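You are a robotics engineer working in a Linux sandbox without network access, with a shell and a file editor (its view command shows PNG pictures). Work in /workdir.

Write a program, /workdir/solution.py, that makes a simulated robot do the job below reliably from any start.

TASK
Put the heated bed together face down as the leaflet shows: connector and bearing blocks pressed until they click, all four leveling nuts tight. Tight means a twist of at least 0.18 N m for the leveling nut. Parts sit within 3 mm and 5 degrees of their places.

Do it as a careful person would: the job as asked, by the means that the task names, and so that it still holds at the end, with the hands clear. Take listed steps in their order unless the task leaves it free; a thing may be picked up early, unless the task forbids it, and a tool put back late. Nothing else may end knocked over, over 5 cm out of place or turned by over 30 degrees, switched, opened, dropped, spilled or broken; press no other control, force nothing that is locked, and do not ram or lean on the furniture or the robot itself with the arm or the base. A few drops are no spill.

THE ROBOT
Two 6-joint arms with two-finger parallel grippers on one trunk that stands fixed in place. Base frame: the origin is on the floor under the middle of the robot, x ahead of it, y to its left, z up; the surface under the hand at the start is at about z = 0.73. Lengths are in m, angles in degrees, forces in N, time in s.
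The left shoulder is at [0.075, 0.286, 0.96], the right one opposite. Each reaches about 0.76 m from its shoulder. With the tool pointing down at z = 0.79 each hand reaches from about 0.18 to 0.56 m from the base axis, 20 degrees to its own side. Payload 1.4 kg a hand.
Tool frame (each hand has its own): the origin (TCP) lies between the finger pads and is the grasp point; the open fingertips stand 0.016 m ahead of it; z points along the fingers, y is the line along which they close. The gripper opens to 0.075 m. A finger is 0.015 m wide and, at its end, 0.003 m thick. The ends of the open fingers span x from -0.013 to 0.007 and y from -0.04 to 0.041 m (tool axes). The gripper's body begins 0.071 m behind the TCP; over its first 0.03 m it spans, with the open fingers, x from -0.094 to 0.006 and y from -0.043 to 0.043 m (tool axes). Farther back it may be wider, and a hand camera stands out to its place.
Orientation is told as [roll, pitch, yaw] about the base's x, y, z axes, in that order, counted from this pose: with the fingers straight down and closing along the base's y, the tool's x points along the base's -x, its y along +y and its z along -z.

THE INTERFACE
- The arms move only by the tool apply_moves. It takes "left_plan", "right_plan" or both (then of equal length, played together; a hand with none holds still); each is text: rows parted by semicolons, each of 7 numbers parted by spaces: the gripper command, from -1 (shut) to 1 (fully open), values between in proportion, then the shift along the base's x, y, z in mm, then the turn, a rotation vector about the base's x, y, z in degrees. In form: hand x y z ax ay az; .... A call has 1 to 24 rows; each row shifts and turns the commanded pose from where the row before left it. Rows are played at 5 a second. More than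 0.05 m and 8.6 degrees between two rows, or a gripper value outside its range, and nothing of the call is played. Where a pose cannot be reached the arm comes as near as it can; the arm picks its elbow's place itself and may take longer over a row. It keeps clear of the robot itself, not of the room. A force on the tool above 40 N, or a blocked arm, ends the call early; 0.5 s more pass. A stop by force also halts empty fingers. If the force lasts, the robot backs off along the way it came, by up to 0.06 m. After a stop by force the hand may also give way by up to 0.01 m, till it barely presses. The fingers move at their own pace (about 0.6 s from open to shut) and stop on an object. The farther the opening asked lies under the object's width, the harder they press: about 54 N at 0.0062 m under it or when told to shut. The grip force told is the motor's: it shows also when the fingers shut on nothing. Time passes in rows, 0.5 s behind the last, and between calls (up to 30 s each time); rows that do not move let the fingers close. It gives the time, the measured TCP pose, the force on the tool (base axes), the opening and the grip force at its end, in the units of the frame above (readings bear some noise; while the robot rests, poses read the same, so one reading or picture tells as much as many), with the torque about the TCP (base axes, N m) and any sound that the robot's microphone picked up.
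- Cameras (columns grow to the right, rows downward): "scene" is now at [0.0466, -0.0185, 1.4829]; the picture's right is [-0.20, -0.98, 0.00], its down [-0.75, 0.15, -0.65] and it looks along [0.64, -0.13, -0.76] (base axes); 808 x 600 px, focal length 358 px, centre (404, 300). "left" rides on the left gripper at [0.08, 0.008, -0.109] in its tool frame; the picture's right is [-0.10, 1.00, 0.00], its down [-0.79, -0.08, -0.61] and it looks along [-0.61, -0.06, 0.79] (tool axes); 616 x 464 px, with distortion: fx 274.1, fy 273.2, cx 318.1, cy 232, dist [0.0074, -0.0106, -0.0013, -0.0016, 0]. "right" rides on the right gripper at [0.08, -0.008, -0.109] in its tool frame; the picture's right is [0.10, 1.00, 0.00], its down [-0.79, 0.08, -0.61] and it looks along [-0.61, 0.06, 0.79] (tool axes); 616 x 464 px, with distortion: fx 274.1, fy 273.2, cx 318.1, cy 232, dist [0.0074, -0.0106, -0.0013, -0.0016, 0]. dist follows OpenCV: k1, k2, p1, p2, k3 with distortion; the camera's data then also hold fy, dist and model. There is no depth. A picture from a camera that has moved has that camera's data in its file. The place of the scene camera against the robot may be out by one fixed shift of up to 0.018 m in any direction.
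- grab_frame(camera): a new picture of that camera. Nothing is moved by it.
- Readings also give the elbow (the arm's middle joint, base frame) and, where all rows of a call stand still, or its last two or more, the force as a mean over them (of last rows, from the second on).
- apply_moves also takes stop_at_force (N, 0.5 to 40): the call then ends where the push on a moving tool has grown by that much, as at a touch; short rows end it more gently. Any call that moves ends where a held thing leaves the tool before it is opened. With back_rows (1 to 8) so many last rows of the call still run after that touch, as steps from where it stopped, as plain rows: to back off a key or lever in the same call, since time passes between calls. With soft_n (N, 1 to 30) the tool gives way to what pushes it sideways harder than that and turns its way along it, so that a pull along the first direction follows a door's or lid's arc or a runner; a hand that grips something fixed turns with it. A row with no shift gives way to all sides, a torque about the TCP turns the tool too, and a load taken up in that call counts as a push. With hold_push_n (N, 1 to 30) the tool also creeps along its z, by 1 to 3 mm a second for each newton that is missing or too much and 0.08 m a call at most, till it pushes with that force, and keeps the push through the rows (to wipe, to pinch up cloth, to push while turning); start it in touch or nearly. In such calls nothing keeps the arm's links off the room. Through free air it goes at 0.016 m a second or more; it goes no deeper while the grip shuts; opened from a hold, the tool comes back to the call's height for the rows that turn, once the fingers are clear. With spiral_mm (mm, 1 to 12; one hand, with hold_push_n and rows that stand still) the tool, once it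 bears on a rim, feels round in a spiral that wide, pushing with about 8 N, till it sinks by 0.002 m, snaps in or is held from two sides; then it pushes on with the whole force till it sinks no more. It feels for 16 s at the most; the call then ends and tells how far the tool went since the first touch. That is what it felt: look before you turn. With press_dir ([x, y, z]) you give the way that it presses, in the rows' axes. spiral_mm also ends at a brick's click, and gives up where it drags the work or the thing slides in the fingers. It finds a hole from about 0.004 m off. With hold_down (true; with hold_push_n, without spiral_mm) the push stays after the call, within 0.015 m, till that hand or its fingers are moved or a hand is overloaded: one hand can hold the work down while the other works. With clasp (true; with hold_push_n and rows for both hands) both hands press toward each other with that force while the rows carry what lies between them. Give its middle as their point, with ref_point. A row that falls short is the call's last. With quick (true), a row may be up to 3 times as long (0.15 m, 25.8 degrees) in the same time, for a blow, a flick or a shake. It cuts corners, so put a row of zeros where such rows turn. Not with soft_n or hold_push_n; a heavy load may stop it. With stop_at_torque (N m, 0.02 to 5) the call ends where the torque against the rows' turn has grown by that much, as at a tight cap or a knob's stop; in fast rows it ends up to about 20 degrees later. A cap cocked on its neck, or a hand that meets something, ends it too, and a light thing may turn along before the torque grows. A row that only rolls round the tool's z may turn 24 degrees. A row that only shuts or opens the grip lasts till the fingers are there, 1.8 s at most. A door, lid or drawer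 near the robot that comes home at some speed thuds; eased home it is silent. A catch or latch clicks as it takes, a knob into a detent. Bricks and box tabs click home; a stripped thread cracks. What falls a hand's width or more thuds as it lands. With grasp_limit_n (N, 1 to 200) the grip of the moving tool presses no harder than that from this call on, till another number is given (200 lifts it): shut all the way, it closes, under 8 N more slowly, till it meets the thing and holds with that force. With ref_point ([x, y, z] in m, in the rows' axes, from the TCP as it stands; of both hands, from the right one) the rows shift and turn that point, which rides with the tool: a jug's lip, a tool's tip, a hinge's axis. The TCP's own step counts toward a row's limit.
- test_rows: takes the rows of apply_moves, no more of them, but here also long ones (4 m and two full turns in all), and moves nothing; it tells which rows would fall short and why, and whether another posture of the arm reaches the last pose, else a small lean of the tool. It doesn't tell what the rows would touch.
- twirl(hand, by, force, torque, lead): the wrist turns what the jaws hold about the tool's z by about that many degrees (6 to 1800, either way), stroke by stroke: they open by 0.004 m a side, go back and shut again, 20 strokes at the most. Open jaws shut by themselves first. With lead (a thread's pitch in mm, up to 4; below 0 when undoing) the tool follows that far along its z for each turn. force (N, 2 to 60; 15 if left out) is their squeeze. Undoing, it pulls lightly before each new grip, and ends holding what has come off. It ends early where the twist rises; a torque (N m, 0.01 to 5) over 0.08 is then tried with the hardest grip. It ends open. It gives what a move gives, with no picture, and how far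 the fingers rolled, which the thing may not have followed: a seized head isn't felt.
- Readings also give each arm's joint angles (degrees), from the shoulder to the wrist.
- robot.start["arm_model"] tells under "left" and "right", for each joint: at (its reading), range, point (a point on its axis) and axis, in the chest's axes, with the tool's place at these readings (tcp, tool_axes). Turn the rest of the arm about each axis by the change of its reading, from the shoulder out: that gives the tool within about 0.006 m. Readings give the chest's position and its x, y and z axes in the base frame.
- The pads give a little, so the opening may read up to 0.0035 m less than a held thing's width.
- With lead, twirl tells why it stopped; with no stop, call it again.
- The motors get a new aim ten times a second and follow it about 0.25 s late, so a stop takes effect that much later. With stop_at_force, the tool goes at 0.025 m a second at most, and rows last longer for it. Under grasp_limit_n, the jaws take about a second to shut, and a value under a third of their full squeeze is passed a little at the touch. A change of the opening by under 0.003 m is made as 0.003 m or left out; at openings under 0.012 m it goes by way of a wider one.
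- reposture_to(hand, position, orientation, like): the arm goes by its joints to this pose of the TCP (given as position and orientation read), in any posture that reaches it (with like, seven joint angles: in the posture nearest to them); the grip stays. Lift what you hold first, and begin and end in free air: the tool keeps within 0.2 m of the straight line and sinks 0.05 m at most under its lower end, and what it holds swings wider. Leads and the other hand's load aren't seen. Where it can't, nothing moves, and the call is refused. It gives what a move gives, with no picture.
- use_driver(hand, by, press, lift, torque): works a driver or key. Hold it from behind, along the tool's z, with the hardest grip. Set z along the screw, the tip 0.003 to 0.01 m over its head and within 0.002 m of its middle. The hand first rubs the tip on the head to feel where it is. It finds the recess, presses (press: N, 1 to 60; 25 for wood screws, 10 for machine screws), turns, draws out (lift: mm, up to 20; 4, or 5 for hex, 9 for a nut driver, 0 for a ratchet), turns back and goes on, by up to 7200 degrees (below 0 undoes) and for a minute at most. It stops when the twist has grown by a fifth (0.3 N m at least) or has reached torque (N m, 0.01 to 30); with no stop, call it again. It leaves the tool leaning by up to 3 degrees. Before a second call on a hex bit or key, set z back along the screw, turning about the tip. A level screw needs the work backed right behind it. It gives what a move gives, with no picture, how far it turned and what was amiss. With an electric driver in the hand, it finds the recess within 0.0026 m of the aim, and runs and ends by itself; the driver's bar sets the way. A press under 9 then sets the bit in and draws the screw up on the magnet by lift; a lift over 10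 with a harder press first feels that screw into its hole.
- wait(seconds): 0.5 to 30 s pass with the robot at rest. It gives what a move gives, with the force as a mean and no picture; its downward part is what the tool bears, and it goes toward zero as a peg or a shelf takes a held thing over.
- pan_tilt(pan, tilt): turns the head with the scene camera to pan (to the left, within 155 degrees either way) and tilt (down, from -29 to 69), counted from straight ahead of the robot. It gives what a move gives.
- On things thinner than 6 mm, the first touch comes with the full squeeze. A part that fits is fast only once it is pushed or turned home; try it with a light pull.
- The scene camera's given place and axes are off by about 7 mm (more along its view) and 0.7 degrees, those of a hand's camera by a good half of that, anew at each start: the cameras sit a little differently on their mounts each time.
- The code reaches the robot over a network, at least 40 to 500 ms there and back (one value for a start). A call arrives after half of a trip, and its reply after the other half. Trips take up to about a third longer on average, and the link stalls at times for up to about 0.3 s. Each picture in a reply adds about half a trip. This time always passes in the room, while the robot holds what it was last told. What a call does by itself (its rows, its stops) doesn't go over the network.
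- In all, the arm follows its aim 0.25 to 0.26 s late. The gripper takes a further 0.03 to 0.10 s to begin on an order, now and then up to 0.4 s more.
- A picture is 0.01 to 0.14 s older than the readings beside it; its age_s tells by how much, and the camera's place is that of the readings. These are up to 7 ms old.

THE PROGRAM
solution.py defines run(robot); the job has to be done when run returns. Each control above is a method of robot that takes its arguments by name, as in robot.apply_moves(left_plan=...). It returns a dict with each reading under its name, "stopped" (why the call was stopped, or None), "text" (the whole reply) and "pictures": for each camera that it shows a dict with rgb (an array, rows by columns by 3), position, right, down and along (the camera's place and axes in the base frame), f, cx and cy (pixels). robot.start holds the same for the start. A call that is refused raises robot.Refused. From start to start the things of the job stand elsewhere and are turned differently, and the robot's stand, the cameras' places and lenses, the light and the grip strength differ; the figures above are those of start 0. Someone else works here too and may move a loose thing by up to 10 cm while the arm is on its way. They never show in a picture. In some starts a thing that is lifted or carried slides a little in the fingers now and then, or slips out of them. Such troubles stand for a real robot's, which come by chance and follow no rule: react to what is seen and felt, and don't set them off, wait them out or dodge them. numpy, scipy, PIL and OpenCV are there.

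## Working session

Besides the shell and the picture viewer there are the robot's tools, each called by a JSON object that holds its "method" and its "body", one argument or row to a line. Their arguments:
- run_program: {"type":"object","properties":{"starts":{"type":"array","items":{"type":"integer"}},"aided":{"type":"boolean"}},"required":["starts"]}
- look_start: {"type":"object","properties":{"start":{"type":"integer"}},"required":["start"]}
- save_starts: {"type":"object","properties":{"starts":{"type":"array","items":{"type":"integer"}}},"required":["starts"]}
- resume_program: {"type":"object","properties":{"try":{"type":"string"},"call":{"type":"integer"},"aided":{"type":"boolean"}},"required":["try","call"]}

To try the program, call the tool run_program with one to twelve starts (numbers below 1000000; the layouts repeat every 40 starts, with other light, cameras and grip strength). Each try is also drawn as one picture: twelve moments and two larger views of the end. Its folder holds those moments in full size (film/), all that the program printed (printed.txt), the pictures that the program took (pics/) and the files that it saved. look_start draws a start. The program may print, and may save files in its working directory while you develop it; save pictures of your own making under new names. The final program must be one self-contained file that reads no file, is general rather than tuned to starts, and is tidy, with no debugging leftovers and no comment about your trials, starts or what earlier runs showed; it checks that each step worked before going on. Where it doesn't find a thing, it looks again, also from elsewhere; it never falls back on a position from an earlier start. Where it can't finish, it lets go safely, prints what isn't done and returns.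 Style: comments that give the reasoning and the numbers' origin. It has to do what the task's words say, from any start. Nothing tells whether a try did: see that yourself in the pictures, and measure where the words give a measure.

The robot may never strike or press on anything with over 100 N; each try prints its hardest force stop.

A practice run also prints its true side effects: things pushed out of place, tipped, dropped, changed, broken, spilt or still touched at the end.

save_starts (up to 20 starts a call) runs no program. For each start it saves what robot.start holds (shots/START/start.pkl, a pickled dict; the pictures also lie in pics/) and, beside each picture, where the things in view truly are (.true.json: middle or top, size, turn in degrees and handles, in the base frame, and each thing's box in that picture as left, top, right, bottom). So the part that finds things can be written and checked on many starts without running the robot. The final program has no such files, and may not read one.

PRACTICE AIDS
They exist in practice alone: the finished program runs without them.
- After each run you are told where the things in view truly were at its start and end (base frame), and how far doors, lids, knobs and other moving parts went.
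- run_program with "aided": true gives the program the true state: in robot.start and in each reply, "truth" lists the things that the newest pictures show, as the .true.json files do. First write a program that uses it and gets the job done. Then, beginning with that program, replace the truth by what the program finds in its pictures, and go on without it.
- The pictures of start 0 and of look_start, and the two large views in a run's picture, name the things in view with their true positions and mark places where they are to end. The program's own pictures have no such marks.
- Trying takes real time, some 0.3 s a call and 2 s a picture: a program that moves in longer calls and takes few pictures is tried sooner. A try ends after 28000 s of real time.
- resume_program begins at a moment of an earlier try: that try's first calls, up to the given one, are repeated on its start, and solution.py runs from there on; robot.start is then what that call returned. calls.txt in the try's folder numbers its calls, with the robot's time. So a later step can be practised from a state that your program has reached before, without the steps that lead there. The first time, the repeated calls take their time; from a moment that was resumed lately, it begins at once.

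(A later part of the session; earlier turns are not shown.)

```bash
cd /workdir; ls; wc -l src/*.py
```

```text
build.py
dev
lg.sh
pics
res.sh
runs
shots
solution.py
src
src_v1
src_v2
src_v3
src_v4
start0
tmp
   186 src/10_geometry.py
   119 src/15_parts.py
   110 src/17_camera.py
   305 src/20_arm.py
   216 src/30_plate.py
   271 src/40_finding.py
   115 src/50_moves.py
   167 src/60_cell.py
    74 src/65_survey.py
   188 src/70_grasps.py
   216 src/75_handling.py
   220 src/80_fitting.py
   161 src/85_nuts.py
   108 src/88_near.py
   157 src/90_job.py
  2613 total
```

```bash
cd /workdir; cat src/10_geometry.py src/15_parts.py src/17_camera.py src/20_arm.py
```

```text
import collections
import contextlib
import functools
import itertools
import math
import re

import cv2
import numpy as np
from scipy.spatial import ConvexHull

MM = 1e-3
rad, deg = np.radians, np.degrees
UP = np.array([0.0, 0.0, 1.0])


class Trouble(Exception):
    """A step did not work out; the text says which and why."""


# ---------------------------------------------------------------------------
# Poses. A pose is a 4 x 4 matrix; a small motion is (shift, rotation vector).
# ---------------------------------------------------------------------------

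def rot_x(a):
    c, s = math.cos(a), math.sin(a)
    return np.array([[1, 0, 0], [0, c, -s], [0, s, c]])


def rot_y(a):
    c, s = math.cos(a), math.sin(a)
    return np.array([[c, 0, s], [0, 1, 0], [-s, 0, c]])


def rot_z(a):
    c, s = math.cos(a), math.sin(a)
    return np.array([[c, -s, 0], [s, c, 0], [0, 0, 1]])


def rot(vector):
    return cv2.Rodrigues(np.array(vector, float))[0]


def rotvec(R):
    v = 0.5 * np.array([R[2, 1] - R[1, 2], R[0, 2] - R[2, 0], R[1, 0] - R[0, 1]])
    s, c = norm(v), 0.5 * (R[0, 0] + R[1, 1] + R[2, 2] - 1)
    if s < 1e-4:
        return v if c > 0 else cv2.Rodrigues(np.array(R))[0].ravel()
    return v * (math.atan2(s, c) / s)


def norm(v):
    return math.sqrt(np.dot(v, v))


def unit(v):
    return v / (np.linalg.norm(v, axis=-1, keepdims=True) + 1e-12)


def pose(R=None, p=(0, 0, 0)):
    T = np.eye(4)
    if R is not None:
        T[:3, :3] = R
    T[:3, 3] = p
    return T


def inverse(T):
    return pose(T[:3, :3].T, -T[:3, :3].T @ T[:3, 3])


def apply(T, points):
    return np.asarray(points) @ T[:3, :3].T + T[:3, 3]


def shifted(T, shift):
    T = np.array(T)
    T[..., :3, 3] += shift
    return T


def turned(T, R, centre):
    """T after the rotation R about that point."""
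    return pose(R, centre - R @ centre) @ T


def moved(T, step):
    """T after a small motion about its own origin, given in the outer axes."""
    return pose(rot(step[3:]) @ T[:3, :3], T[:3, 3] + step[:3])


def difference(T, start):
    """The motion that takes start to T (the inverse of moved)."""
    return np.concatenate([T[:3, 3] - start[:3, 3], rotvec(T[:3, :3] @ start[:3, :3].T)])


def heading(T):
    return math.atan2(T[1, 0], T[0, 0])


def angle_between(a, b):
    return math.acos(min(1.0, max(-1.0, np.dot(a, b) / (norm(a) * norm(b)))))


def turn_onto(a, b):
    """The shortest rotation that takes direction a to direction b."""
    return rot(unit(np.cross(a, b)) * angle_between(a, b))


# ---------------------------------------------------------------------------
# Shapes: unions of convex solids, with the edges that a picture shows of them.
# ---------------------------------------------------------------------------

class Shape:
    """All sizes in mm. boxes: (x0, x1, y0, y1, z0, z1); rods: upright cylinders (x, y, r, z0, z1);
    rings and lines: drawn on a face, as (centre, r, axis) and (start, end). step: between edge points."""

    def __init__(self, boxes=(), rods=(), rings=(), lines=(), step=1.5):
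        self.rods, self.step = np.array(rods, float).reshape(-1, 5) * MM, step * MM
        circle = np.array([(math.cos(a), math.sin(a)) for a in np.arange(16) * np.pi / 8])
        solids = [list(itertools.product(b[:2], b[2:4], b[4:])) for b in boxes]
        solids += [[(x + r * c, y + r * s, z) for c, s in circle for z in ends] for x, y, r, *ends in rods]
        self.solids = [np.array(s, float) * MM for s in solids]
        self.corners = np.vstack(self.solids)
        self.centre = 0.5 * (self.corners.min(0) + self.corners.max(0))
        self.radius = np.linalg.norm(self.corners - self.centre, axis=1).max()
        planes = [np.unique(ConvexHull(s).equations.round(7), axis=0) for s in self.solids]
        most = max(map(len, planes))
        self.planes = np.array([p[np.arange(most) % len(p)] for p in planes])
        samples = [self.box_edges(np.reshape(b, (3, 2)) * MM) for b in boxes]
        circles = [((x, y, z), r, 2) for x, y, r, *ends in rods for z in ends] + list(rings)
        samples += [self.circle(np.array(c) * MM, r * MM, axis) for c, r, axis in circles]
        for a, b in np.array(lines) * MM:
            samples += [np.r_[a + unit(b - a) * t, unit(b - a)] for t in self.spread(0, norm(b - a))]
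        self.points, self.tangents = np.hsplit(np.vstack(samples), 2)

    def spread(self, a, b):
        n = max(1, int((b - a) / self.step + 0.3))
        return a + (b - a) * (np.arange(n) + 0.5) / n

    def box_edges(self, box):
        """Points and tangents on a box's edges, where the whole shape really has a crease."""
        out = []
        for along in range(3):
            u, v = (along + 1) % 3, (along + 2) % 3
            for a, b in itertools.product(box[u], box[v]):
                t = self.spread(*box[along])
                rows = np.zeros((len(t), 6))
                rows[:, along], rows[:, u], rows[:, v], rows[:, 3 + along] = t, a, b, 1
                filled = sum(self.distance(rows[:, :3] + 0.2 * MM * (i * np.eye(3)[u] + j * np.eye(3)[v])) < 0
                             for i in (-1, 1) for j in (-1, 1))
                out.append(rows[filled % 2 == 1])
        return np.vstack(out)

    def circle(self, centre, r, axis):
        n = max(14, int(2 * np.pi * r / self.step))
        a = np.arange(n)[:, None] * 2 * np.pi / n
        u, v = np.eye(3)[(axis + 1) % 3], np.eye(3)[(axis + 2) % 3]
        return np.hstack([centre + r * (np.cos(a) * u + np.sin(a) * v), np.cos(a) * v - np.sin(a) * u])

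    def edges(self, eye):
        """The fixed edges and the outlines of the rods as seen from eye."""
        points, tangents = [self.points], [self.tangents]
        for x, y, r, z0, z1 in self.rods:
            towards = math.atan2(eye[1] - y, eye[0] - x)
            half = math.acos(min(1.0, r / max(1e-6, math.hypot(eye[0] - x, eye[1] - y))))
            z = self.spread(z0, z1)
            for a in (towards - half, towards + half):
                points.append(np.c_[np.full(len(z), x + r * math.cos(a)), np.full(len(z), y + r * math.sin(a)), z])
                tangents.append(np.tile(UP, (len(z), 1)))
        return np.vstack(points), np.vstack(tangents)

    def heights(self, points):
        return self.planes[..., :3] @ np.transpose(points) + self.planes[..., 3:]

    def distance(self, points):
        """How far points lie outside the shape (a little less off its corners); below 0 inside."""
        return self.heights(points).max(1).min(0)

    def hides(self, points, eye, grow):
        """Whether the shape, grown by that much, stands between the points and the eye."""
        a, b = self.heights(points) - grow, self.heights([eye]) - grow
        cut = a / np.where(np.abs(a - b) < 1e-12, 1e-12, a - b)
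        enters = np.where(a > 0, np.where(b > 0, 2.0, cut), 0.0).max(1)
        leaves = np.where((a <= 0) & (b > 0), cut, 1.0).min(1)
        return (enters < leaves).any(0)


# ---------------------------------------------------------------------------
# The things of the job, in mm, measured by fitting edges in close-up pictures.
# A part's origin is under its middle (the relief's: under its stud hole), as it
# stands in the assembly. The plate's origin is the middle of its upper face,
# with the socket towards +y. The board's +y points away from the robot.
# ---------------------------------------------------------------------------

# Heights are counted from the plate, which the cameras measure best; the table is "at about 0.73".
TABLE_Z, BOARD_Z, PLATE_Z = 0.730, 0.742, 0.748
STUDS = [(-55, 55), (55, 55), (55, -55), (-55, -55)]
SOCKET = (5, 60)
BOARD = Shape([(-350, 350, -150, 150, -12, 0)], step=20)
BOARD_HALF = BOARD.corners[:, :2].max(0)
PLATE = Shape([(-75, 75, -75, 75, -6, 0), (-5.4, 15.4, 53.1, 66.9, 0, 7)],
              [(x, y, 2.7, 0, 31) for x, y in STUDS] + [(-32, 55, 2.5, 0, 7)], step=4)
# The leaflet leans back by 27 degrees from a foot 50 mm behind the board; here as four steps.
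LEAFLET = Shape([(-260, 260, 185 + z / 2, 400, -12, z + 65) for z in (0, 65, 130, 195)], step=100)
# The two rails on which the carriage waits, in its axes.
RAILS = Shape([(x - 5, x + 5, -32, 32, -9, -0.5) for x in (-29, 29)], step=20)


class Kind:
    """A kind of part. rests: the ways it can lie, as turns from upright. period: the turn about its upright
    after which it looks the same, 0 if it is round. spot: its radius as a spot of colour on the table.
    holds: where it can be pinched: the turn of the closing line from its y, its width there, and points in
    the middle between the pads, each with a cost for being a poorer one."""

    def __init__(self, name, count, shape, rests, period, spot, holds):
        self.name, self.count, self.shape, self.period, self.spot = name, count, shape, rad(period), spot * MM
        self.rests, self.holds = [rot(rad(r)) for r in rests], holds


def spacer_shape(height):
    return Shape(rods=[(0, 0, 7.8, 0, height)], rings=[((0, 0, z), 2.8, 2) for z in (0, height)])


UPRIGHT, OVER, ON_X, ON_Y = (0, 0, 0), (180, 0, 0), (0, 90, 0), (90, 0, 0)
RELIEF = Kind("strain relief", 1,
              Shape([(-9, 32, -8, 8, 0, 4.8), (13.6, 30.5, 8, 38, 0, 4), (13.6, 16, 8, 38, 0, 13),
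                     (28.1, 30.5, 8, 38, 0, 13)],
                    rings=[((x, 0, z), 2.8, 2) for x in (0, 23) for z in (0, 4.8)], step=2),
              [UPRIGHT, (0, 100, 0), (153, 0, 0), OVER, ON_Y, (-90, 0, 0)], 360, 18,
              [(90, 16.9, {(22, 17, 8): 0, (22, 23, 8): 0.3, (22, 30, 7): 1}),
               (0, 16, {(-2, 0, 5): 0.5, (2, 0, 5): 0.5})])
CONNECTOR = Kind("connector", 1,
                 Shape([(-9, 9, -6, 6, 7, 20), (-8, 8, -4.5, 4.5, 0, 7)],
                       rings=[((x, 0, 20), 1.8, 2) for x in (-4.2, 4.2)], step=1.3),
                 [UPRIGHT, OVER, ON_X, ON_Y], 180, 11,
                 [(0, 12, {(0, 0, 15): 0}), (90, 18, {(0, 0, 15): 0, (0, -2.5, 14): 0.4, (0, 2.5, 14): 0.4})])
SHORT_SPACER = Kind("short spacer", 1, spacer_shape(13), [UPRIGHT, ON_Y], 0, 9, [(0, 16, {(0, 0, 7.5): 0})])
TALL_SPACER = Kind("tall spacer", 3, spacer_shape(18), [UPRIGHT, ON_Y], 0, 10,
                   [(0, 16, {(0, 0, 9): 0, (0, 0, 12): 0.1})])
CARRIAGE = Kind("carriage", 1,
                Shape([(44, 66, -66, 66, 0, 4), (-66, -44, -66, 66, 0, 4), (-44, 44, -22, 22, 0, 4)],
                      [(x, y, 2, 4, 10) for x in (-22, 22) for y in (-10, 10)],
                      [((x, y, 4), 2.9, 2) for x, y in STUDS], step=4),
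                [UPRIGHT], 180, 0,
                [(0, 44, {(0, 0, 3): 0}), (90, 22, {(x, y, 3): 1.5 for x in (-55, 55) for y in (-42, 42)})])
SEAM = [(13, 16, 6), (-13, 16, 6), (-13, -16, 6), (13, -16, 6)]
BLOCK = Kind("bearing block", 2,
             Shape([(-13, 13, -16, 16, 0, 25)], rings=[((0, y, 16), r, 1) for y in (-16.4, 16.4) for r in (4, 7.5)],
                   lines=list(zip(SEAM, SEAM[1:] + SEAM[:1])), step=2),
             [UPRIGHT, OVER, ON_X, ON_Y], 180, 17, [(0, 32, {(0, 0, 14): 0}), (90, 26, {(0, 0, 14): 0})])
NUT = Kind("leveling nut", 4,
           Shape(rods=[(0, 0, 19, 3, 12.4), (0, 0, 7, 0, 3)], rings=[((0, 0, 12.6), r, 2) for r in (2.5, 4.9)], step=2),
           [UPRIGHT, OVER, ON_Y], 0, 19, [(0, 38, {(0, 0, 7.7): 0, (0, 0, 9.5): 0.4})])
KINDS = (RELIEF, CONNECTOR, SHORT_SPACER, TALL_SPACER, CARRIAGE, BLOCK, NUT)
# How high over their seats these sit before they are pressed in or screwed down.
START_HEIGHTS = {CONNECTOR: 1.5 * MM, BLOCK: 1.5 * MM, NUT: 5 * MM}


class Part:
    def __init__(self, kind, T):
        self.kind, self.pose = kind, T
        self.raised, self.tight = 0.0, False  # once mounted: how high it still sits, and whether it is done with

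    @property
    def centre(self):
        return apply(self.pose, self.kind.shape.centre)


def lowest(kind, T):
    return apply(T, kind.shape.corners)[:, 2].min()


def highest(kind, T):
    return apply(T, kind.shape.corners)[:, 2].max()


def finger(opening, side):
    """The corners of one finger, in mm: 3 mm thick at its tip, 26 mm at its root on the camera's side."""
    return np.array([(x, side * (opening / MM / 2 + y), z) for x, z, thick in
                     ((6.5, 16, 3), (-7, 16, 3), (6.5, -58, 26), (-94, -58, 9)) for y in (0, thick)])


@functools.lru_cache(None)
def gripper_points(opening_mm):
    """Points on the skin of the hand, close together near the fingertips; and for each, how far it has to keep
    from things beside it and below it. That grows by 4 in 100 from the tips, for a lean of 2 degrees, and
    beyond the fingers also makes up for the gaps between the points."""
    points = []
    for side in (1, -1):
        corners = finger(opening_mm * MM, side)
        for z in (16, 13, 10, 6, 2, -3, -9, -16, -24, -34, -46, -58):
            share = (16 - z) / 74
            near = corners[0:2] + share * (corners[4:6] - corners[0:2])
            far = corners[2:4] + share * (corners[6:8] - corners[2:4])
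            points += [a + t * (b - a) for a, b in zip(near, far) for t in np.linspace(0, 1, 3 + int(6 * share))]
    on_fingers = len(points)
    points += itertools.product(np.linspace(-94, 6, 5), np.linspace(-45, 45, 4), (-62, -101))  # body
    points += itertools.product((-76, -12), (-32, 32), (-140, -200))                           # wrist
    camera = rot_y(rad(-38))  # a 30 mm cube behind the lens, which sits 8 mm to one side or the other
    points += [camera @ p + (80, 0, -109) for p in itertools.product((-16, 16), (-25, 0, 25), (1, -32))]
    points = np.array(points, float)
    lean = 0.04 * np.maximum(np.hypot(points[:, 0], points[:, 2] - 16) - 7, 0)
    beyond = np.arange(len(points)) >= on_fingers
    return points * MM, (lean + 8 * beyond) * MM, (1.2 + lean + 2 * beyond) * MM


# ---------------------------------------------------------------------------
# Pictures.
# ---------------------------------------------------------------------------

def sample(image, pixels, smooth=cv2.INTER_LINEAR):
    """The image's values at an array of pixels of any shape."""
    flat = np.asarray(pixels, np.float32).reshape(-1, 2)
    padded = np.resize(flat, (len(flat) // 1024 + 1, 1024, 2)) if len(flat) > 1024 else flat[None]
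    if not len(flat):
        return np.zeros(np.shape(pixels)[:-1] + image.shape[2:], image.dtype)
    values = cv2.remap(image, padded, None, smooth, borderMode=cv2.BORDER_REPLICATE)
    return values.reshape((-1,) + image.shape[2:])[:len(flat)].reshape(np.shape(pixels)[:-1] + image.shape[2:])


def blurred(image, sigma):
    return cv2.GaussianBlur(image, (0, 0), sigma)


def ramp(value, zero, one):
    return np.clip((value - zero) / (one - zero), 0, 1)


class View:
    """A picture, its lens, and the camera's pose (x right, y down, z along the view)."""

    def __init__(self, picture):
        self.picture = np.asarray(picture["rgb"], np.uint8)
        self.focal = np.array([picture["f"], picture.get("fy", picture["f"])])
        self.centre = np.array([picture["cx"], picture["cy"]]) - 0.5  # pixel 0 is centred on 0.5 there
< truncated lines 337-457 >
... it is too far away."""
    x, y, z = (T[..., :3, 3] - T[..., :3, :3] @ WRIST_TO_TCP - ARM_BASE[side]).T
    swing, R = np.arctan2(y, x), (T[..., :3, :3] @ POINTING_DOWN).T
    ahead, across = np.cos(swing) * R[:, 0] + np.sin(swing) * R[:, 1], np.cos(swing) * R[:, 1] - np.sin(swing) * R[:, 0]
    pitch, lean = np.arctan2(ahead[2], R[2, 2]), -np.arcsin(np.clip(across[2], -1, 1))
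    r, z = np.hypot(x, y) - SHOULDER_OUT + WRIST_LINK * np.sin(pitch), z + WRIST_LINK * np.cos(pitch)
    c = (r * r + z * z - UPPER_ARM ** 2 - FOREARM ** 2) / (2 * UPPER_ARM * FOREARM)
    bend = np.arccos(np.where(np.abs(c) <= 1, c, np.nan))
    shoulder = np.arctan2(r, z) - np.arctan2(FOREARM * np.sin(bend), UPPER_ARM + FOREARM * c)
    elbow = bend + ELBOW_BEND
    return np.array([swing, shoulder, elbow, pitch + np.pi - shoulder - elbow, lean, np.arctan2(*across[:2])]).T


def weight_torques(side, q):
    """The torque that the arm's own weight puts on each joint."""
    T, axes, points = chain(side, q)
    centres = [*(points[1:4] + points[2:5]) / 2, points[4], points[4] + T[:3, :3] @ (0.01, 0, 0.07)]
    torques = np.zeros(6)
    for last, (mass, centre) in enumerate(zip(LINK_MASSES, centres), 2):
        arm = centre - points[:last]
        torques[:last] += 9.81 * mass * (arm[:, 0] * axes[:last, 1] - arm[:, 1] * axes[:last, 0])
    return torques


def read_tool(side, reply):
    roll, pitch, yaw = rad(reply[side + "_orientation"])
    return pose(rot_z(yaw) @ rot_y(pitch) @ rot_x(roll) @ POINTING_DOWN, reply[side + "_position"])


def heard(reply):
    return re.findall("snap|click|pop", " ".join(re.findall("heard:.*", reply["text"])))


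def read_joints(side, reply):
    """Joints and pose are both told rounded (0.1 degree, 0.1 mm); together they tell the joints finer."""
    j, sign = rad(reply[side + "_joint angles"]), 1 if side == "right" else -1
    q = np.array([sign * j[0], j[1], j[3], j[4], -sign * (j[5] - np.pi / 2), -sign * j[6]])
    weight = np.array([rad(0.04) / (0.1 * MM)] * 3 + [0.8] * 3)
    J, gap = jacobian(side, q) * weight[:, None], difference(read_tool(side, reply), chain(side, q)[0]) * weight
    return q + np.linalg.solve(J.T @ J + np.eye(6), J.T @ gap)


# The links are not quite where the motors tell. What is unknown about that, as one vector for each arm:
OFFSET, SAG, PLAY, STAND, MOUNT = (slice(i, i + 6) for i in range(0, 30, 6))
ARM_GUESS = np.concatenate([np.zeros(6),                                # each joint's zero
                            rad([0, 0.04, 0.04, 0.28, 0.8, 0]),         # its sag for 1 N m
                            rad([0.18, 0.07, 0.02, 0.02, 0.08, 0.03]),  # half its play
                            rad([0, 0, 0, 0, -0.8, 0]),                 # how the robot stands
                            np.zeros(6)])                               # how the camera sits
ARM_DOUBT = np.concatenate([rad([0.8, 0.8, 0.8, 2.5, 2.5, 2.5]),
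                            rad([1e-4, 0.02, 0.03, 0.1, 0.3, 1e-4]),
                            rad([0.08, 0.05, 0.04, 0.04, 0.06, 0.04]),
                            [5 * MM, 5 * MM, 10 * MM], rad([0.4, 0.6, 1e-3]),
                            [3 * MM, 3 * MM, 6 * MM], rad([0.4, 0.4, 0.4])])

# Dry friction, per joint: by LAG a moving joint trails its command when it comes to rest. A joint at
# rest does not follow small commands at all, but a pulse of one row moves it by
# PULSE_GAIN * (height - PULSE_FLOOR), give or take PULSE_SCATTER. That allows steps of half a mm.
LAG = rad([0.25, 1.3, 0.9, 0.8, 0.5, 0.6])
STIFFNESS = np.array([80, 80, 80, 10, 10, 10])  # N m for each radian between command and joint
PULSE_FLOOR = rad([0.8, 2.45, 1.6, 1.1, 0.9, 1.0])
PULSE_GAIN = np.array([0.4, 0.55, 0.5, 0.36, 0.32, 0.33])
PULSE_SCATTER = rad([0.1, 0.11, 0.25, 0.09, 0.04, 0.08])


def quietest_step(J, miss):
    """The step against this miss by those joints that promise the least error: each one that is moved adds its
    scatter, and a small lean of the tool is a good price for a quiet wrist joint doing a big one's work."""
    levers, best = (J * J).sum(0), (np.inf, None)
    for used in (list(c) for n in range(1, 6) for c in itertools.combinations((0, 2, 3, 4, 5), n)):
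        step = np.zeros(6)
        step[used] = np.linalg.solve(J[:, used].T @ J[:, used] + np.diag(0.02 * levers[used]), J[:, used].T @ miss)
        error = ((miss - J @ step) ** 2).sum() + (levers * (PULSE_SCATTER ** 2 + 0.04 * step ** 2))[used].sum()
        best = min(best, (error, step), key=lambda b: b[0])
    return best[1]


class Arm:
    """One arm: its readings, its command, and what is known about where it truly is."""

    def __init__(self, robot, side, sounds):
        self.robot, self.side, self.sounds, self.errors = robot, side, sounds, ARM_GUESS.copy()
        self.reply = robot.start
        self.q, self.slack = read_joints(side, robot.start), np.zeros(6)
        self.command, self.grip = read_tool(side, robot.start), 1.0
        self.mount = inverse(self.command) @ View(robot.start["pictures"][side]).pose
        # Each for turning back and forth, as they differ; both are learnt on the way.
        self.lag, self.floor = np.array([LAG, LAG]), np.array([PULSE_FLOOR, PULSE_FLOOR])
        self.calibrated, self.adrift = False, False

    def reading(self, name):
        return self.reply[f"{self.side}_{name}"]

    @property
    def opening(self):
        return self.reading("opening")

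    def state(self, q=None):
        """All that the true pose depends on besides the errors."""
        q = self.q if q is None else q
        return q, weight_torques(self.side, q), self.slack

    def stand(self, errors):
        return moved(pose(p=ARM_BASE[self.side]), errors[STAND]) @ pose(p=-ARM_BASE[self.side])

    def tool(self, state=None, errors=None):
        """Where the tool truly is."""
        q, torques, slack = state or self.state()
        e = self.errors if errors is None else errors
        return self.stand(e) @ chain(self.side, q + e[OFFSET] + e[SAG] * torques - e[PLAY] * slack)[0]

    def camera(self, state=None, errors=None):
        e = self.errors if errors is None else errors
        return self.tool(state, e) @ self.mount @ moved(np.eye(4), e[MOUNT])

    def joints(self, T):
        """The readings at which the tool is truly at T, sag and play aside. T may be an array of poses."""
        return joints_for(self.side, inverse(self.stand(self.errors)) @ T) - self.errors[OFFSET]

    def solve(self, T, spare=0.0):
        """The readings at which the tool is truly at T, play aside; None if that is out of reach."""
        q = self.joints(T)
        if not ((q > JOINT_LOW + spare) & (q < JOINT_HIGH - spare)).all():
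            return None
        return q - self.errors[SAG] * weight_torques(self.side, q)

    def reach(self, T):
        q = self.solve(T, -RESERVE)
        if q is None:
            raise Trouble(f"the {self.side} hand does not reach {T[:3, 3].round(2)}")
        return q

    def note(self, reply, way=()):
        """Takes a reply in. way: the joints passed, which tell on which side of its play each joint ends."""
        q = read_joints(self.side, reply)
        play = np.maximum(self.errors[PLAY], rad(0.01))
        for step in np.diff([self.q, *way, q], axis=0):
            self.slack = np.clip(self.slack + step / play, -1, 1)
        self.q, self.reply = q, reply
        self.sounds += heard(reply)

    def play(self, commands, way=(), **options):
        """Plays joint commands as rows. True if all ran; else the command is set anew where the arm is."""
        rows = []
        for q in commands:
            T = chain(self.side, q)[0]
            step = difference(T, self.command)
            parts = int(max(norm(step[:3]) / 0.049, norm(step[3:]) / rad(8.5))) + 1
            rows += [np.r_[self.grip, step[:3] / MM / parts, deg(step[3:]) / parts]] * parts
            self.command = T
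        for first in range(0, len(rows), 24):
            plan = ";".join(" ".join(f"{v:.5f}" for v in row) for row in rows[first:first + 24])
            reply = self.robot.apply_moves(**{self.side + "_plan": plan}, **options)
            self.note(reply, way if first + 24 >= len(rows) and not reply["stopped"] else ())
            if reply["stopped"]:
                self.command, self.adrift = read_tool(self.side, reply), True
                return False
        return True

    def anchor(self, q):
        """Rows are steps from the robot's own command, which it shifts after a stop or a row that fell short.
        Only reposture_to sets it outright. For free air."""
        self.command = chain(self.side, q)[0]
        R = self.command[:3, :3] @ POINTING_DOWN
        angles = deg([math.atan2(R[2, 1], R[2, 2]), -math.asin(R[2, 0]), heading(R)])
        self.note(self.robot.reposture_to(hand=self.side, position=self.command[:3, 3].tolist(),
                                          orientation=angles.tolist(), like=self.reading("joint angles")))
        self.adrift = False

    def trailing(self, lead):
        """By how much the joints trail when they move forth (1) or back (-1)."""
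        return lead * np.where(lead > 0, self.lag[1], self.lag[0])

    def glide(self, way, free=False, **options):
        """Runs through these joints, one a row. The commands lead by the lag, so that the arm keeps to the way.
        free: nothing is touched, so what the joints fall short by tells their lag."""
        way = np.array([*way, way[-1]])
        lead, run, commands = np.zeros(6), np.zeros(6), []
        for step, q in zip(np.diff([self.q, *way], axis=0), way):
            lead, run = np.clip(lead + step / rad(0.25), -1, 1), np.where(run * step < 0, 0, run) + step
            commands.append(q + self.trailing(lead))
        done = self.play(commands, way[:-3], **options)
        short = (way[-1] - self.q) * np.sign(run)
        if done and free and not self.adrift and np.abs(short).max() < rad(1.5):
            learnt = (run > 0).astype(int), np.arange(6)
            self.lag[learnt] = np.clip(self.lag[learnt] + 0.3 * short * (np.abs(run) > rad(1.5)), 0, 2.5 * LAG)
        P('glide', self.side, done, free, deg(short), deg(run), file='glides')  #D
        return done

    def pulse(self, step):
        """Moves the joints by about that step (2 degrees at most) and leaves the motors without strain."""
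        start, slack, up, active = self.q, self.slack, (step > 0).astype(int), step != 0
        floor = self.floor[up, np.arange(6)]
        if not self.play([start, start + np.sign(step) * floor + step / PULSE_GAIN, start]):
            return False
        self.slack = np.where(active, self.slack, slack)  # what the other joints' readings did is noise
        # Friction differs with posture and load, so the floor is set right by what came of the pulse.
        done = (self.q - start) * np.sign(step)
        short = np.where(done < rad(0.03), np.maximum(np.abs(step), rad(0.15)), np.abs(step) - done) / PULSE_GAIN
        trust = 0.4 / (1 + np.abs(step) / rad(0.5))
        self.floor[up, np.arange(6)] = np.clip(floor + active * trust * short, 0.4 * PULSE_FLOOR, 2.4 * PULSE_FLOOR)
        return True

    def levers(self, point):
        """How each joint moves a point given in the tool's axes."""
        J = jacobian(self.side, self.q)
        J[:3] += np.cross(J[3:].T, self.tool()[:3, :3] @ point).T
        return J

    def gap(self, T, point):
        """The motion from where the tool is to T, as that of a point given in the tool's axes."""
        return difference(T @ pose(p=point), self.tool() @ pose(p=point))

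    def aim(self, T, point, within, heights, pulses=8):
        """Pulses the tool to a place between these heights over T, from which the shoulder alone brings it to T.
        A single joint's way is the only one that friction cannot bend. within: the allowed miss across, in
        lean and in turn. Pulses cannot take a lean out; they are only kept from adding much to it."""
        scale = np.array(within)[[0, 0, 0, 1, 1, 2]]
        for _ in range(pulses):
            J, gap = self.levers(point), self.gap(T, point)
            lowered = (np.eye(6) - np.outer(J[:, 1], np.eye(6)[2]) / J[2, 1]) / scale[:, None]
            miss, step = lowered @ gap, np.zeros(6)
            # Long pulses stray, also downwards, so they are made higher up.
            low, high = np.add(heights, np.clip(0.7 * (norm(miss[:2]) * scale[0] - 3 * MM), 0, 8 * MM))
            if max(norm(miss[:2]), abs(miss[5])) > 1 and -gap[2] > low - 2.5 * MM:
                miss[3:5] /= max(1.0, norm(miss[3:5]))
                step = quietest_step(lowered @ J, miss)
                step += np.maximum(self.errors[PLAY], 0) * (np.sign(step) - self.slack) * (step != 0)
            height = J[2] @ step - gap[2]
            if not low < height < high:
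                step[1] = ((low + high) / 2 - height) / J[2, 1]
            P('aim', _, mmdeg(lowered @ gap * scale), 'h', -gap[2] * 1e3, 'step', (100 * deg(step)).round(), file='pulses')  #D
            if not step.any() or not self.pulse(step * min(1.0, rad(2) / np.abs(step).max())):
                return

    def lower(self, depth, point):
        """Lets the shoulder alone take the point down by that much, 4 mm a row, or press with 0.4 N for each mm
        left. On a short way one row goes further, to break the joint loose. Gives the last command."""
        shoulder, turn = np.eye(6)[1], -depth / self.levers(point)[2, 1]
        start, n = self.q + shoulder * self.lag[1, 1], int(abs(depth) / (4 * MM)) + 1
        self.play([start + shoulder * t for t in (*np.arange(1, n) * turn / n, max(turn, LAG[1]), turn, turn)])
        return start + shoulder * turn

    def wobble(self, command, size, twist):
        """The soft wrist joints strain round in a circle about the command, twice. A part that bears on the
        flank of a round tip slides downhill more easily than uphill, so this works it onto the peg."""
        turns = np.arange(12) * np.pi / 3
        sway = np.c_[np.zeros((12, 3)), np.cos(turns), np.sin(turns), np.sin(turns / 2)]
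        swaying = command + sway * (LAG + (0, 0, 0, size, 0.7 * size, twist))
        self.play([*swaying, command + np.eye(6)[5] * LAG[5], command])

    def spring(self, force, point):
        """How far each joint's command has to be ahead for its spring to bear its share of a force at the point."""
        return force @ self.levers(point)[:3] / STIFFNESS

    def strain(self, force, point):
        """The same for a joint at rest, whose friction has to be overcome as well."""
        ahead = self.spring(force, point)
        return ahead + self.trailing(np.clip(ahead / LAG, -1, 1))

    def set_opening(self, opening, squeeze=None):
        """Works the fingers while the arm stands still; four rows, as they take 0.6 s and may begin late."""
        self.grip = float(np.clip(2 * opening / FULL_OPENING - 1, -1, 1))
        self.play([self.q] * 4, **({"grasp_limit_n": squeeze} if squeeze else {}))
```

```bash
cd /workdir; sed -n 28,110p src/17_camera.py; sed -n 1,42p src/20_arm.py
```

```text
    def __init__(self, picture):
        self.picture = np.asarray(picture["rgb"], np.uint8)
        self.focal = np.array([picture["f"], picture.get("fy", picture["f"])])
        self.centre = np.array([picture["cx"], picture["cy"]]) - 0.5  # pixel 0 is centred on 0.5 there
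        self.distortion = picture.get("dist", (0, 0, 0, 0, 0))
        u, _, v = np.linalg.svd(np.array([picture["right"], picture["down"], picture["along"]]).T)
        self.pose = pose(u @ v, picture["position"])
        self.free = np.zeros(self.picture.shape[:2], np.uint8)  # 1 where neither border nor finger is
        self.free[3:-3, 3:-3] = 1
        self.hand = None  # of a hand camera: the tool's pose in its axes

    @property
    @functools.lru_cache(3)  # keeping these for every picture would take a great deal of memory
    def rgb(self):
        return self.picture.astype(np.float32)

    @property
    def eye(self):
        return self.pose[:3, 3]

    @property
    def tool(self):
        return self.pose @ self.hand

    def lens(self, local):
        """Pixels of points given in the camera's axes. Points far off to the side stay outside the picture."""
        depth = np.maximum(local[..., 2], 1e-4)
        x, y = np.clip(local[..., 0] / depth, -1.7, 1.7), np.clip(local[..., 1] / depth, -1.7, 1.7)
        k1, k2, p1, p2, k3 = self.distortion
        rr = x * x + y * y
        k = 1 + rr * (k1 + rr * (k2 + rr * k3))
        return np.stack([x * k + 2 * p1 * x * y + p2 * (rr + 2 * x * x),
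                         y * k + 2 * p2 * x * y + p1 * (rr + 2 * y * y)], -1) * self.focal + self.centre

    def project(self, points):
        return self.lens((np.asarray(points) - self.eye) @ self.pose[:3, :3])

    def shows(self, pixels):
        return sample(self.free, pixels, cv2.INTER_NEAREST) > 0

    def pixel_size(self, point):
        return norm(point - self.eye) / self.focal[0]

    def cover(self, points, margin):
        """Marks the outline of a convex solid, with a margin in pixels, as hiding what is behind it."""
        hull = cv2.convexHull(self.project(points).round().astype(np.int32))
        cv2.fillConvexPoly(self.free, hull, 0)
        cv2.polylines(self.free, [hull], True, 0, 2 * margin + 1)

    def greenness(self):
        """About 0.2 to 0.5 on the board, about 0 on all that is black, grey or white."""
        r, g, b = cv2.split(blurred(self.rgb, 0.8))
        return (g - np.maximum(r, b)) / (g + 10)

    @property
    @functools.lru_cache(3)
    def colours(self):
        """log(red / green), log(blue / green) and log(brightness), each less the board's own, which takes
        out the colour cast and the exposure. Grey comes to lie at 0.45, 0.22."""
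        r, g, b = cv2.split(np.log(blurred(self.rgb, 0.7) + 5))
        channels, board = (r - g, b - g, np.maximum(np.maximum(r, g), b)), self.greenness() > 0.12
        if board.sum() < 500:
            return channels[0] + 0.45, channels[1] + 0.22, channels[2] - math.log(120)
        # The cutting mat is darker and less red than the board, hence a little above the median.
        return [c - np.float32(np.percentile(c[board][::7], share)) for c, share in zip(channels, (60, 55, 60))]

    def tint(self, kind, shade=0.0):
        """For each pixel, 0 to 1: how far it has this kind's colour. shade: what white counts that is in the shade."""
        red, blue, light = self.colours
        if kind is RELIEF:
            return ramp(blue - 0.3 * red, 0.3, 0.6)
        if kind is SHORT_SPACER:
            return ramp(red, 0.85, 1.3) * ramp(blue + 0.15 * red, -0.2, 0.1)
        if kind is TALL_SPACER:
            return ramp(red, 0.45, 0.75) * ramp(blue + 0.15 * red, -0.08, -0.35)
        if kind is BLOCK:
            return ramp(blue - 0.15 * red, -0.1, -0.22) * ramp(red, 0.35, 0.15)
        grey = ramp(red, 0.15, 0.32) * ramp(red, 1.0, 0.75) * ramp(blue, 0.6, 0.42)
        if kind is NUT:
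            return grey * ramp(light, 0.25, -0.25)
        if kind is CARRIAGE:
            return grey * ramp(light, -0.6, -0.3)
        return grey * ramp(blue, -0.05, 0.08) * np.maximum(ramp(light, 0.0, 0.4), shade * ramp(light, -1.2, -0.8))


# ---------------------------------------------------------------------------
# The arm. Sizes and ranges are those of robot.start["arm_model"]. The six joints
# are: swing, shoulder, elbow, wrist pitch, wrist side and roll.
# ---------------------------------------------------------------------------

SIDES = ("left", "right")
ARM_BASE = {"left": np.array([0.06, 0.3, 0.96]), "right": np.array([0.06, -0.3, 0.96])}
SHOULDER_OUT, UPPER_ARM, WRIST_LINK = 0.02, 0.264, 0.074
FOREARM, ELBOW_BEND = math.hypot(0.245, 0.06), math.atan2(0.06, 0.245)
WRIST_TO_TCP = np.array([0.044, 0.0, 0.1663])
POINTING_DOWN = np.diag([-1.0, 1.0, -1.0])
# The ranges less some 5 degrees, which commands need to overcome friction; the elbow
# also keeps 18 degrees from being straight, where a pose no longer tells the joints.
JOINT_LOW, JOINT_HIGH = rad([-140, -80, 32, -82, -82, -113]), rad([140, 112, 165, 82, 82, 113])
LINK_MASSES = (1.47, 0.98, 0.47, 0.4, 0.75)  # kg, typical of such an arm; only their ratios matter
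RESERVE = rad([3, 3, 12, 4, 4, 4])  # how far corrections may go beyond the ranges that are planned with
FULL_OPENING = 75 * MM


def chain(side, q):
    """The tool's pose, and each joint's axis and a point on it."""
    swing = rot_z(q[0])
    shoulder = ARM_BASE[side] + swing[:, 0] * SHOULDER_OUT
    elbow = shoulder + (swing @ rot_y(q[1]))[:, 2] * UPPER_ARM
    pitch = elbow + (swing @ rot_y(q[1] + q[2] - ELBOW_BEND))[:, 2] * FOREARM
    pitched = swing @ rot_y(q[1] + q[2] + q[3] - np.pi)
    wrist = pitch - pitched[:, 2] * WRIST_LINK
    leaned = pitched @ rot_x(q[4])
    R = leaned @ rot_z(q[5]) @ POINTING_DOWN
    axes = np.array([UP, swing[:, 1], swing[:, 1], swing[:, 1], pitched[:, 0], leaned[:, 2]])
    return pose(R, wrist + R @ WRIST_TO_TCP), axes, np.array([ARM_BASE[side], shoulder, elbow, pitch, wrist, wrist])


def jacobian(side, q):
    T, axes, points = chain(side, q)
    return np.vstack([np.cross(axes, T[:3, 3] - points).T, axes.T])


def joints_for(side, T):
    """The joints that give a pose, or each of an array of poses, elbow up; not numbers where it is too far away."""
```

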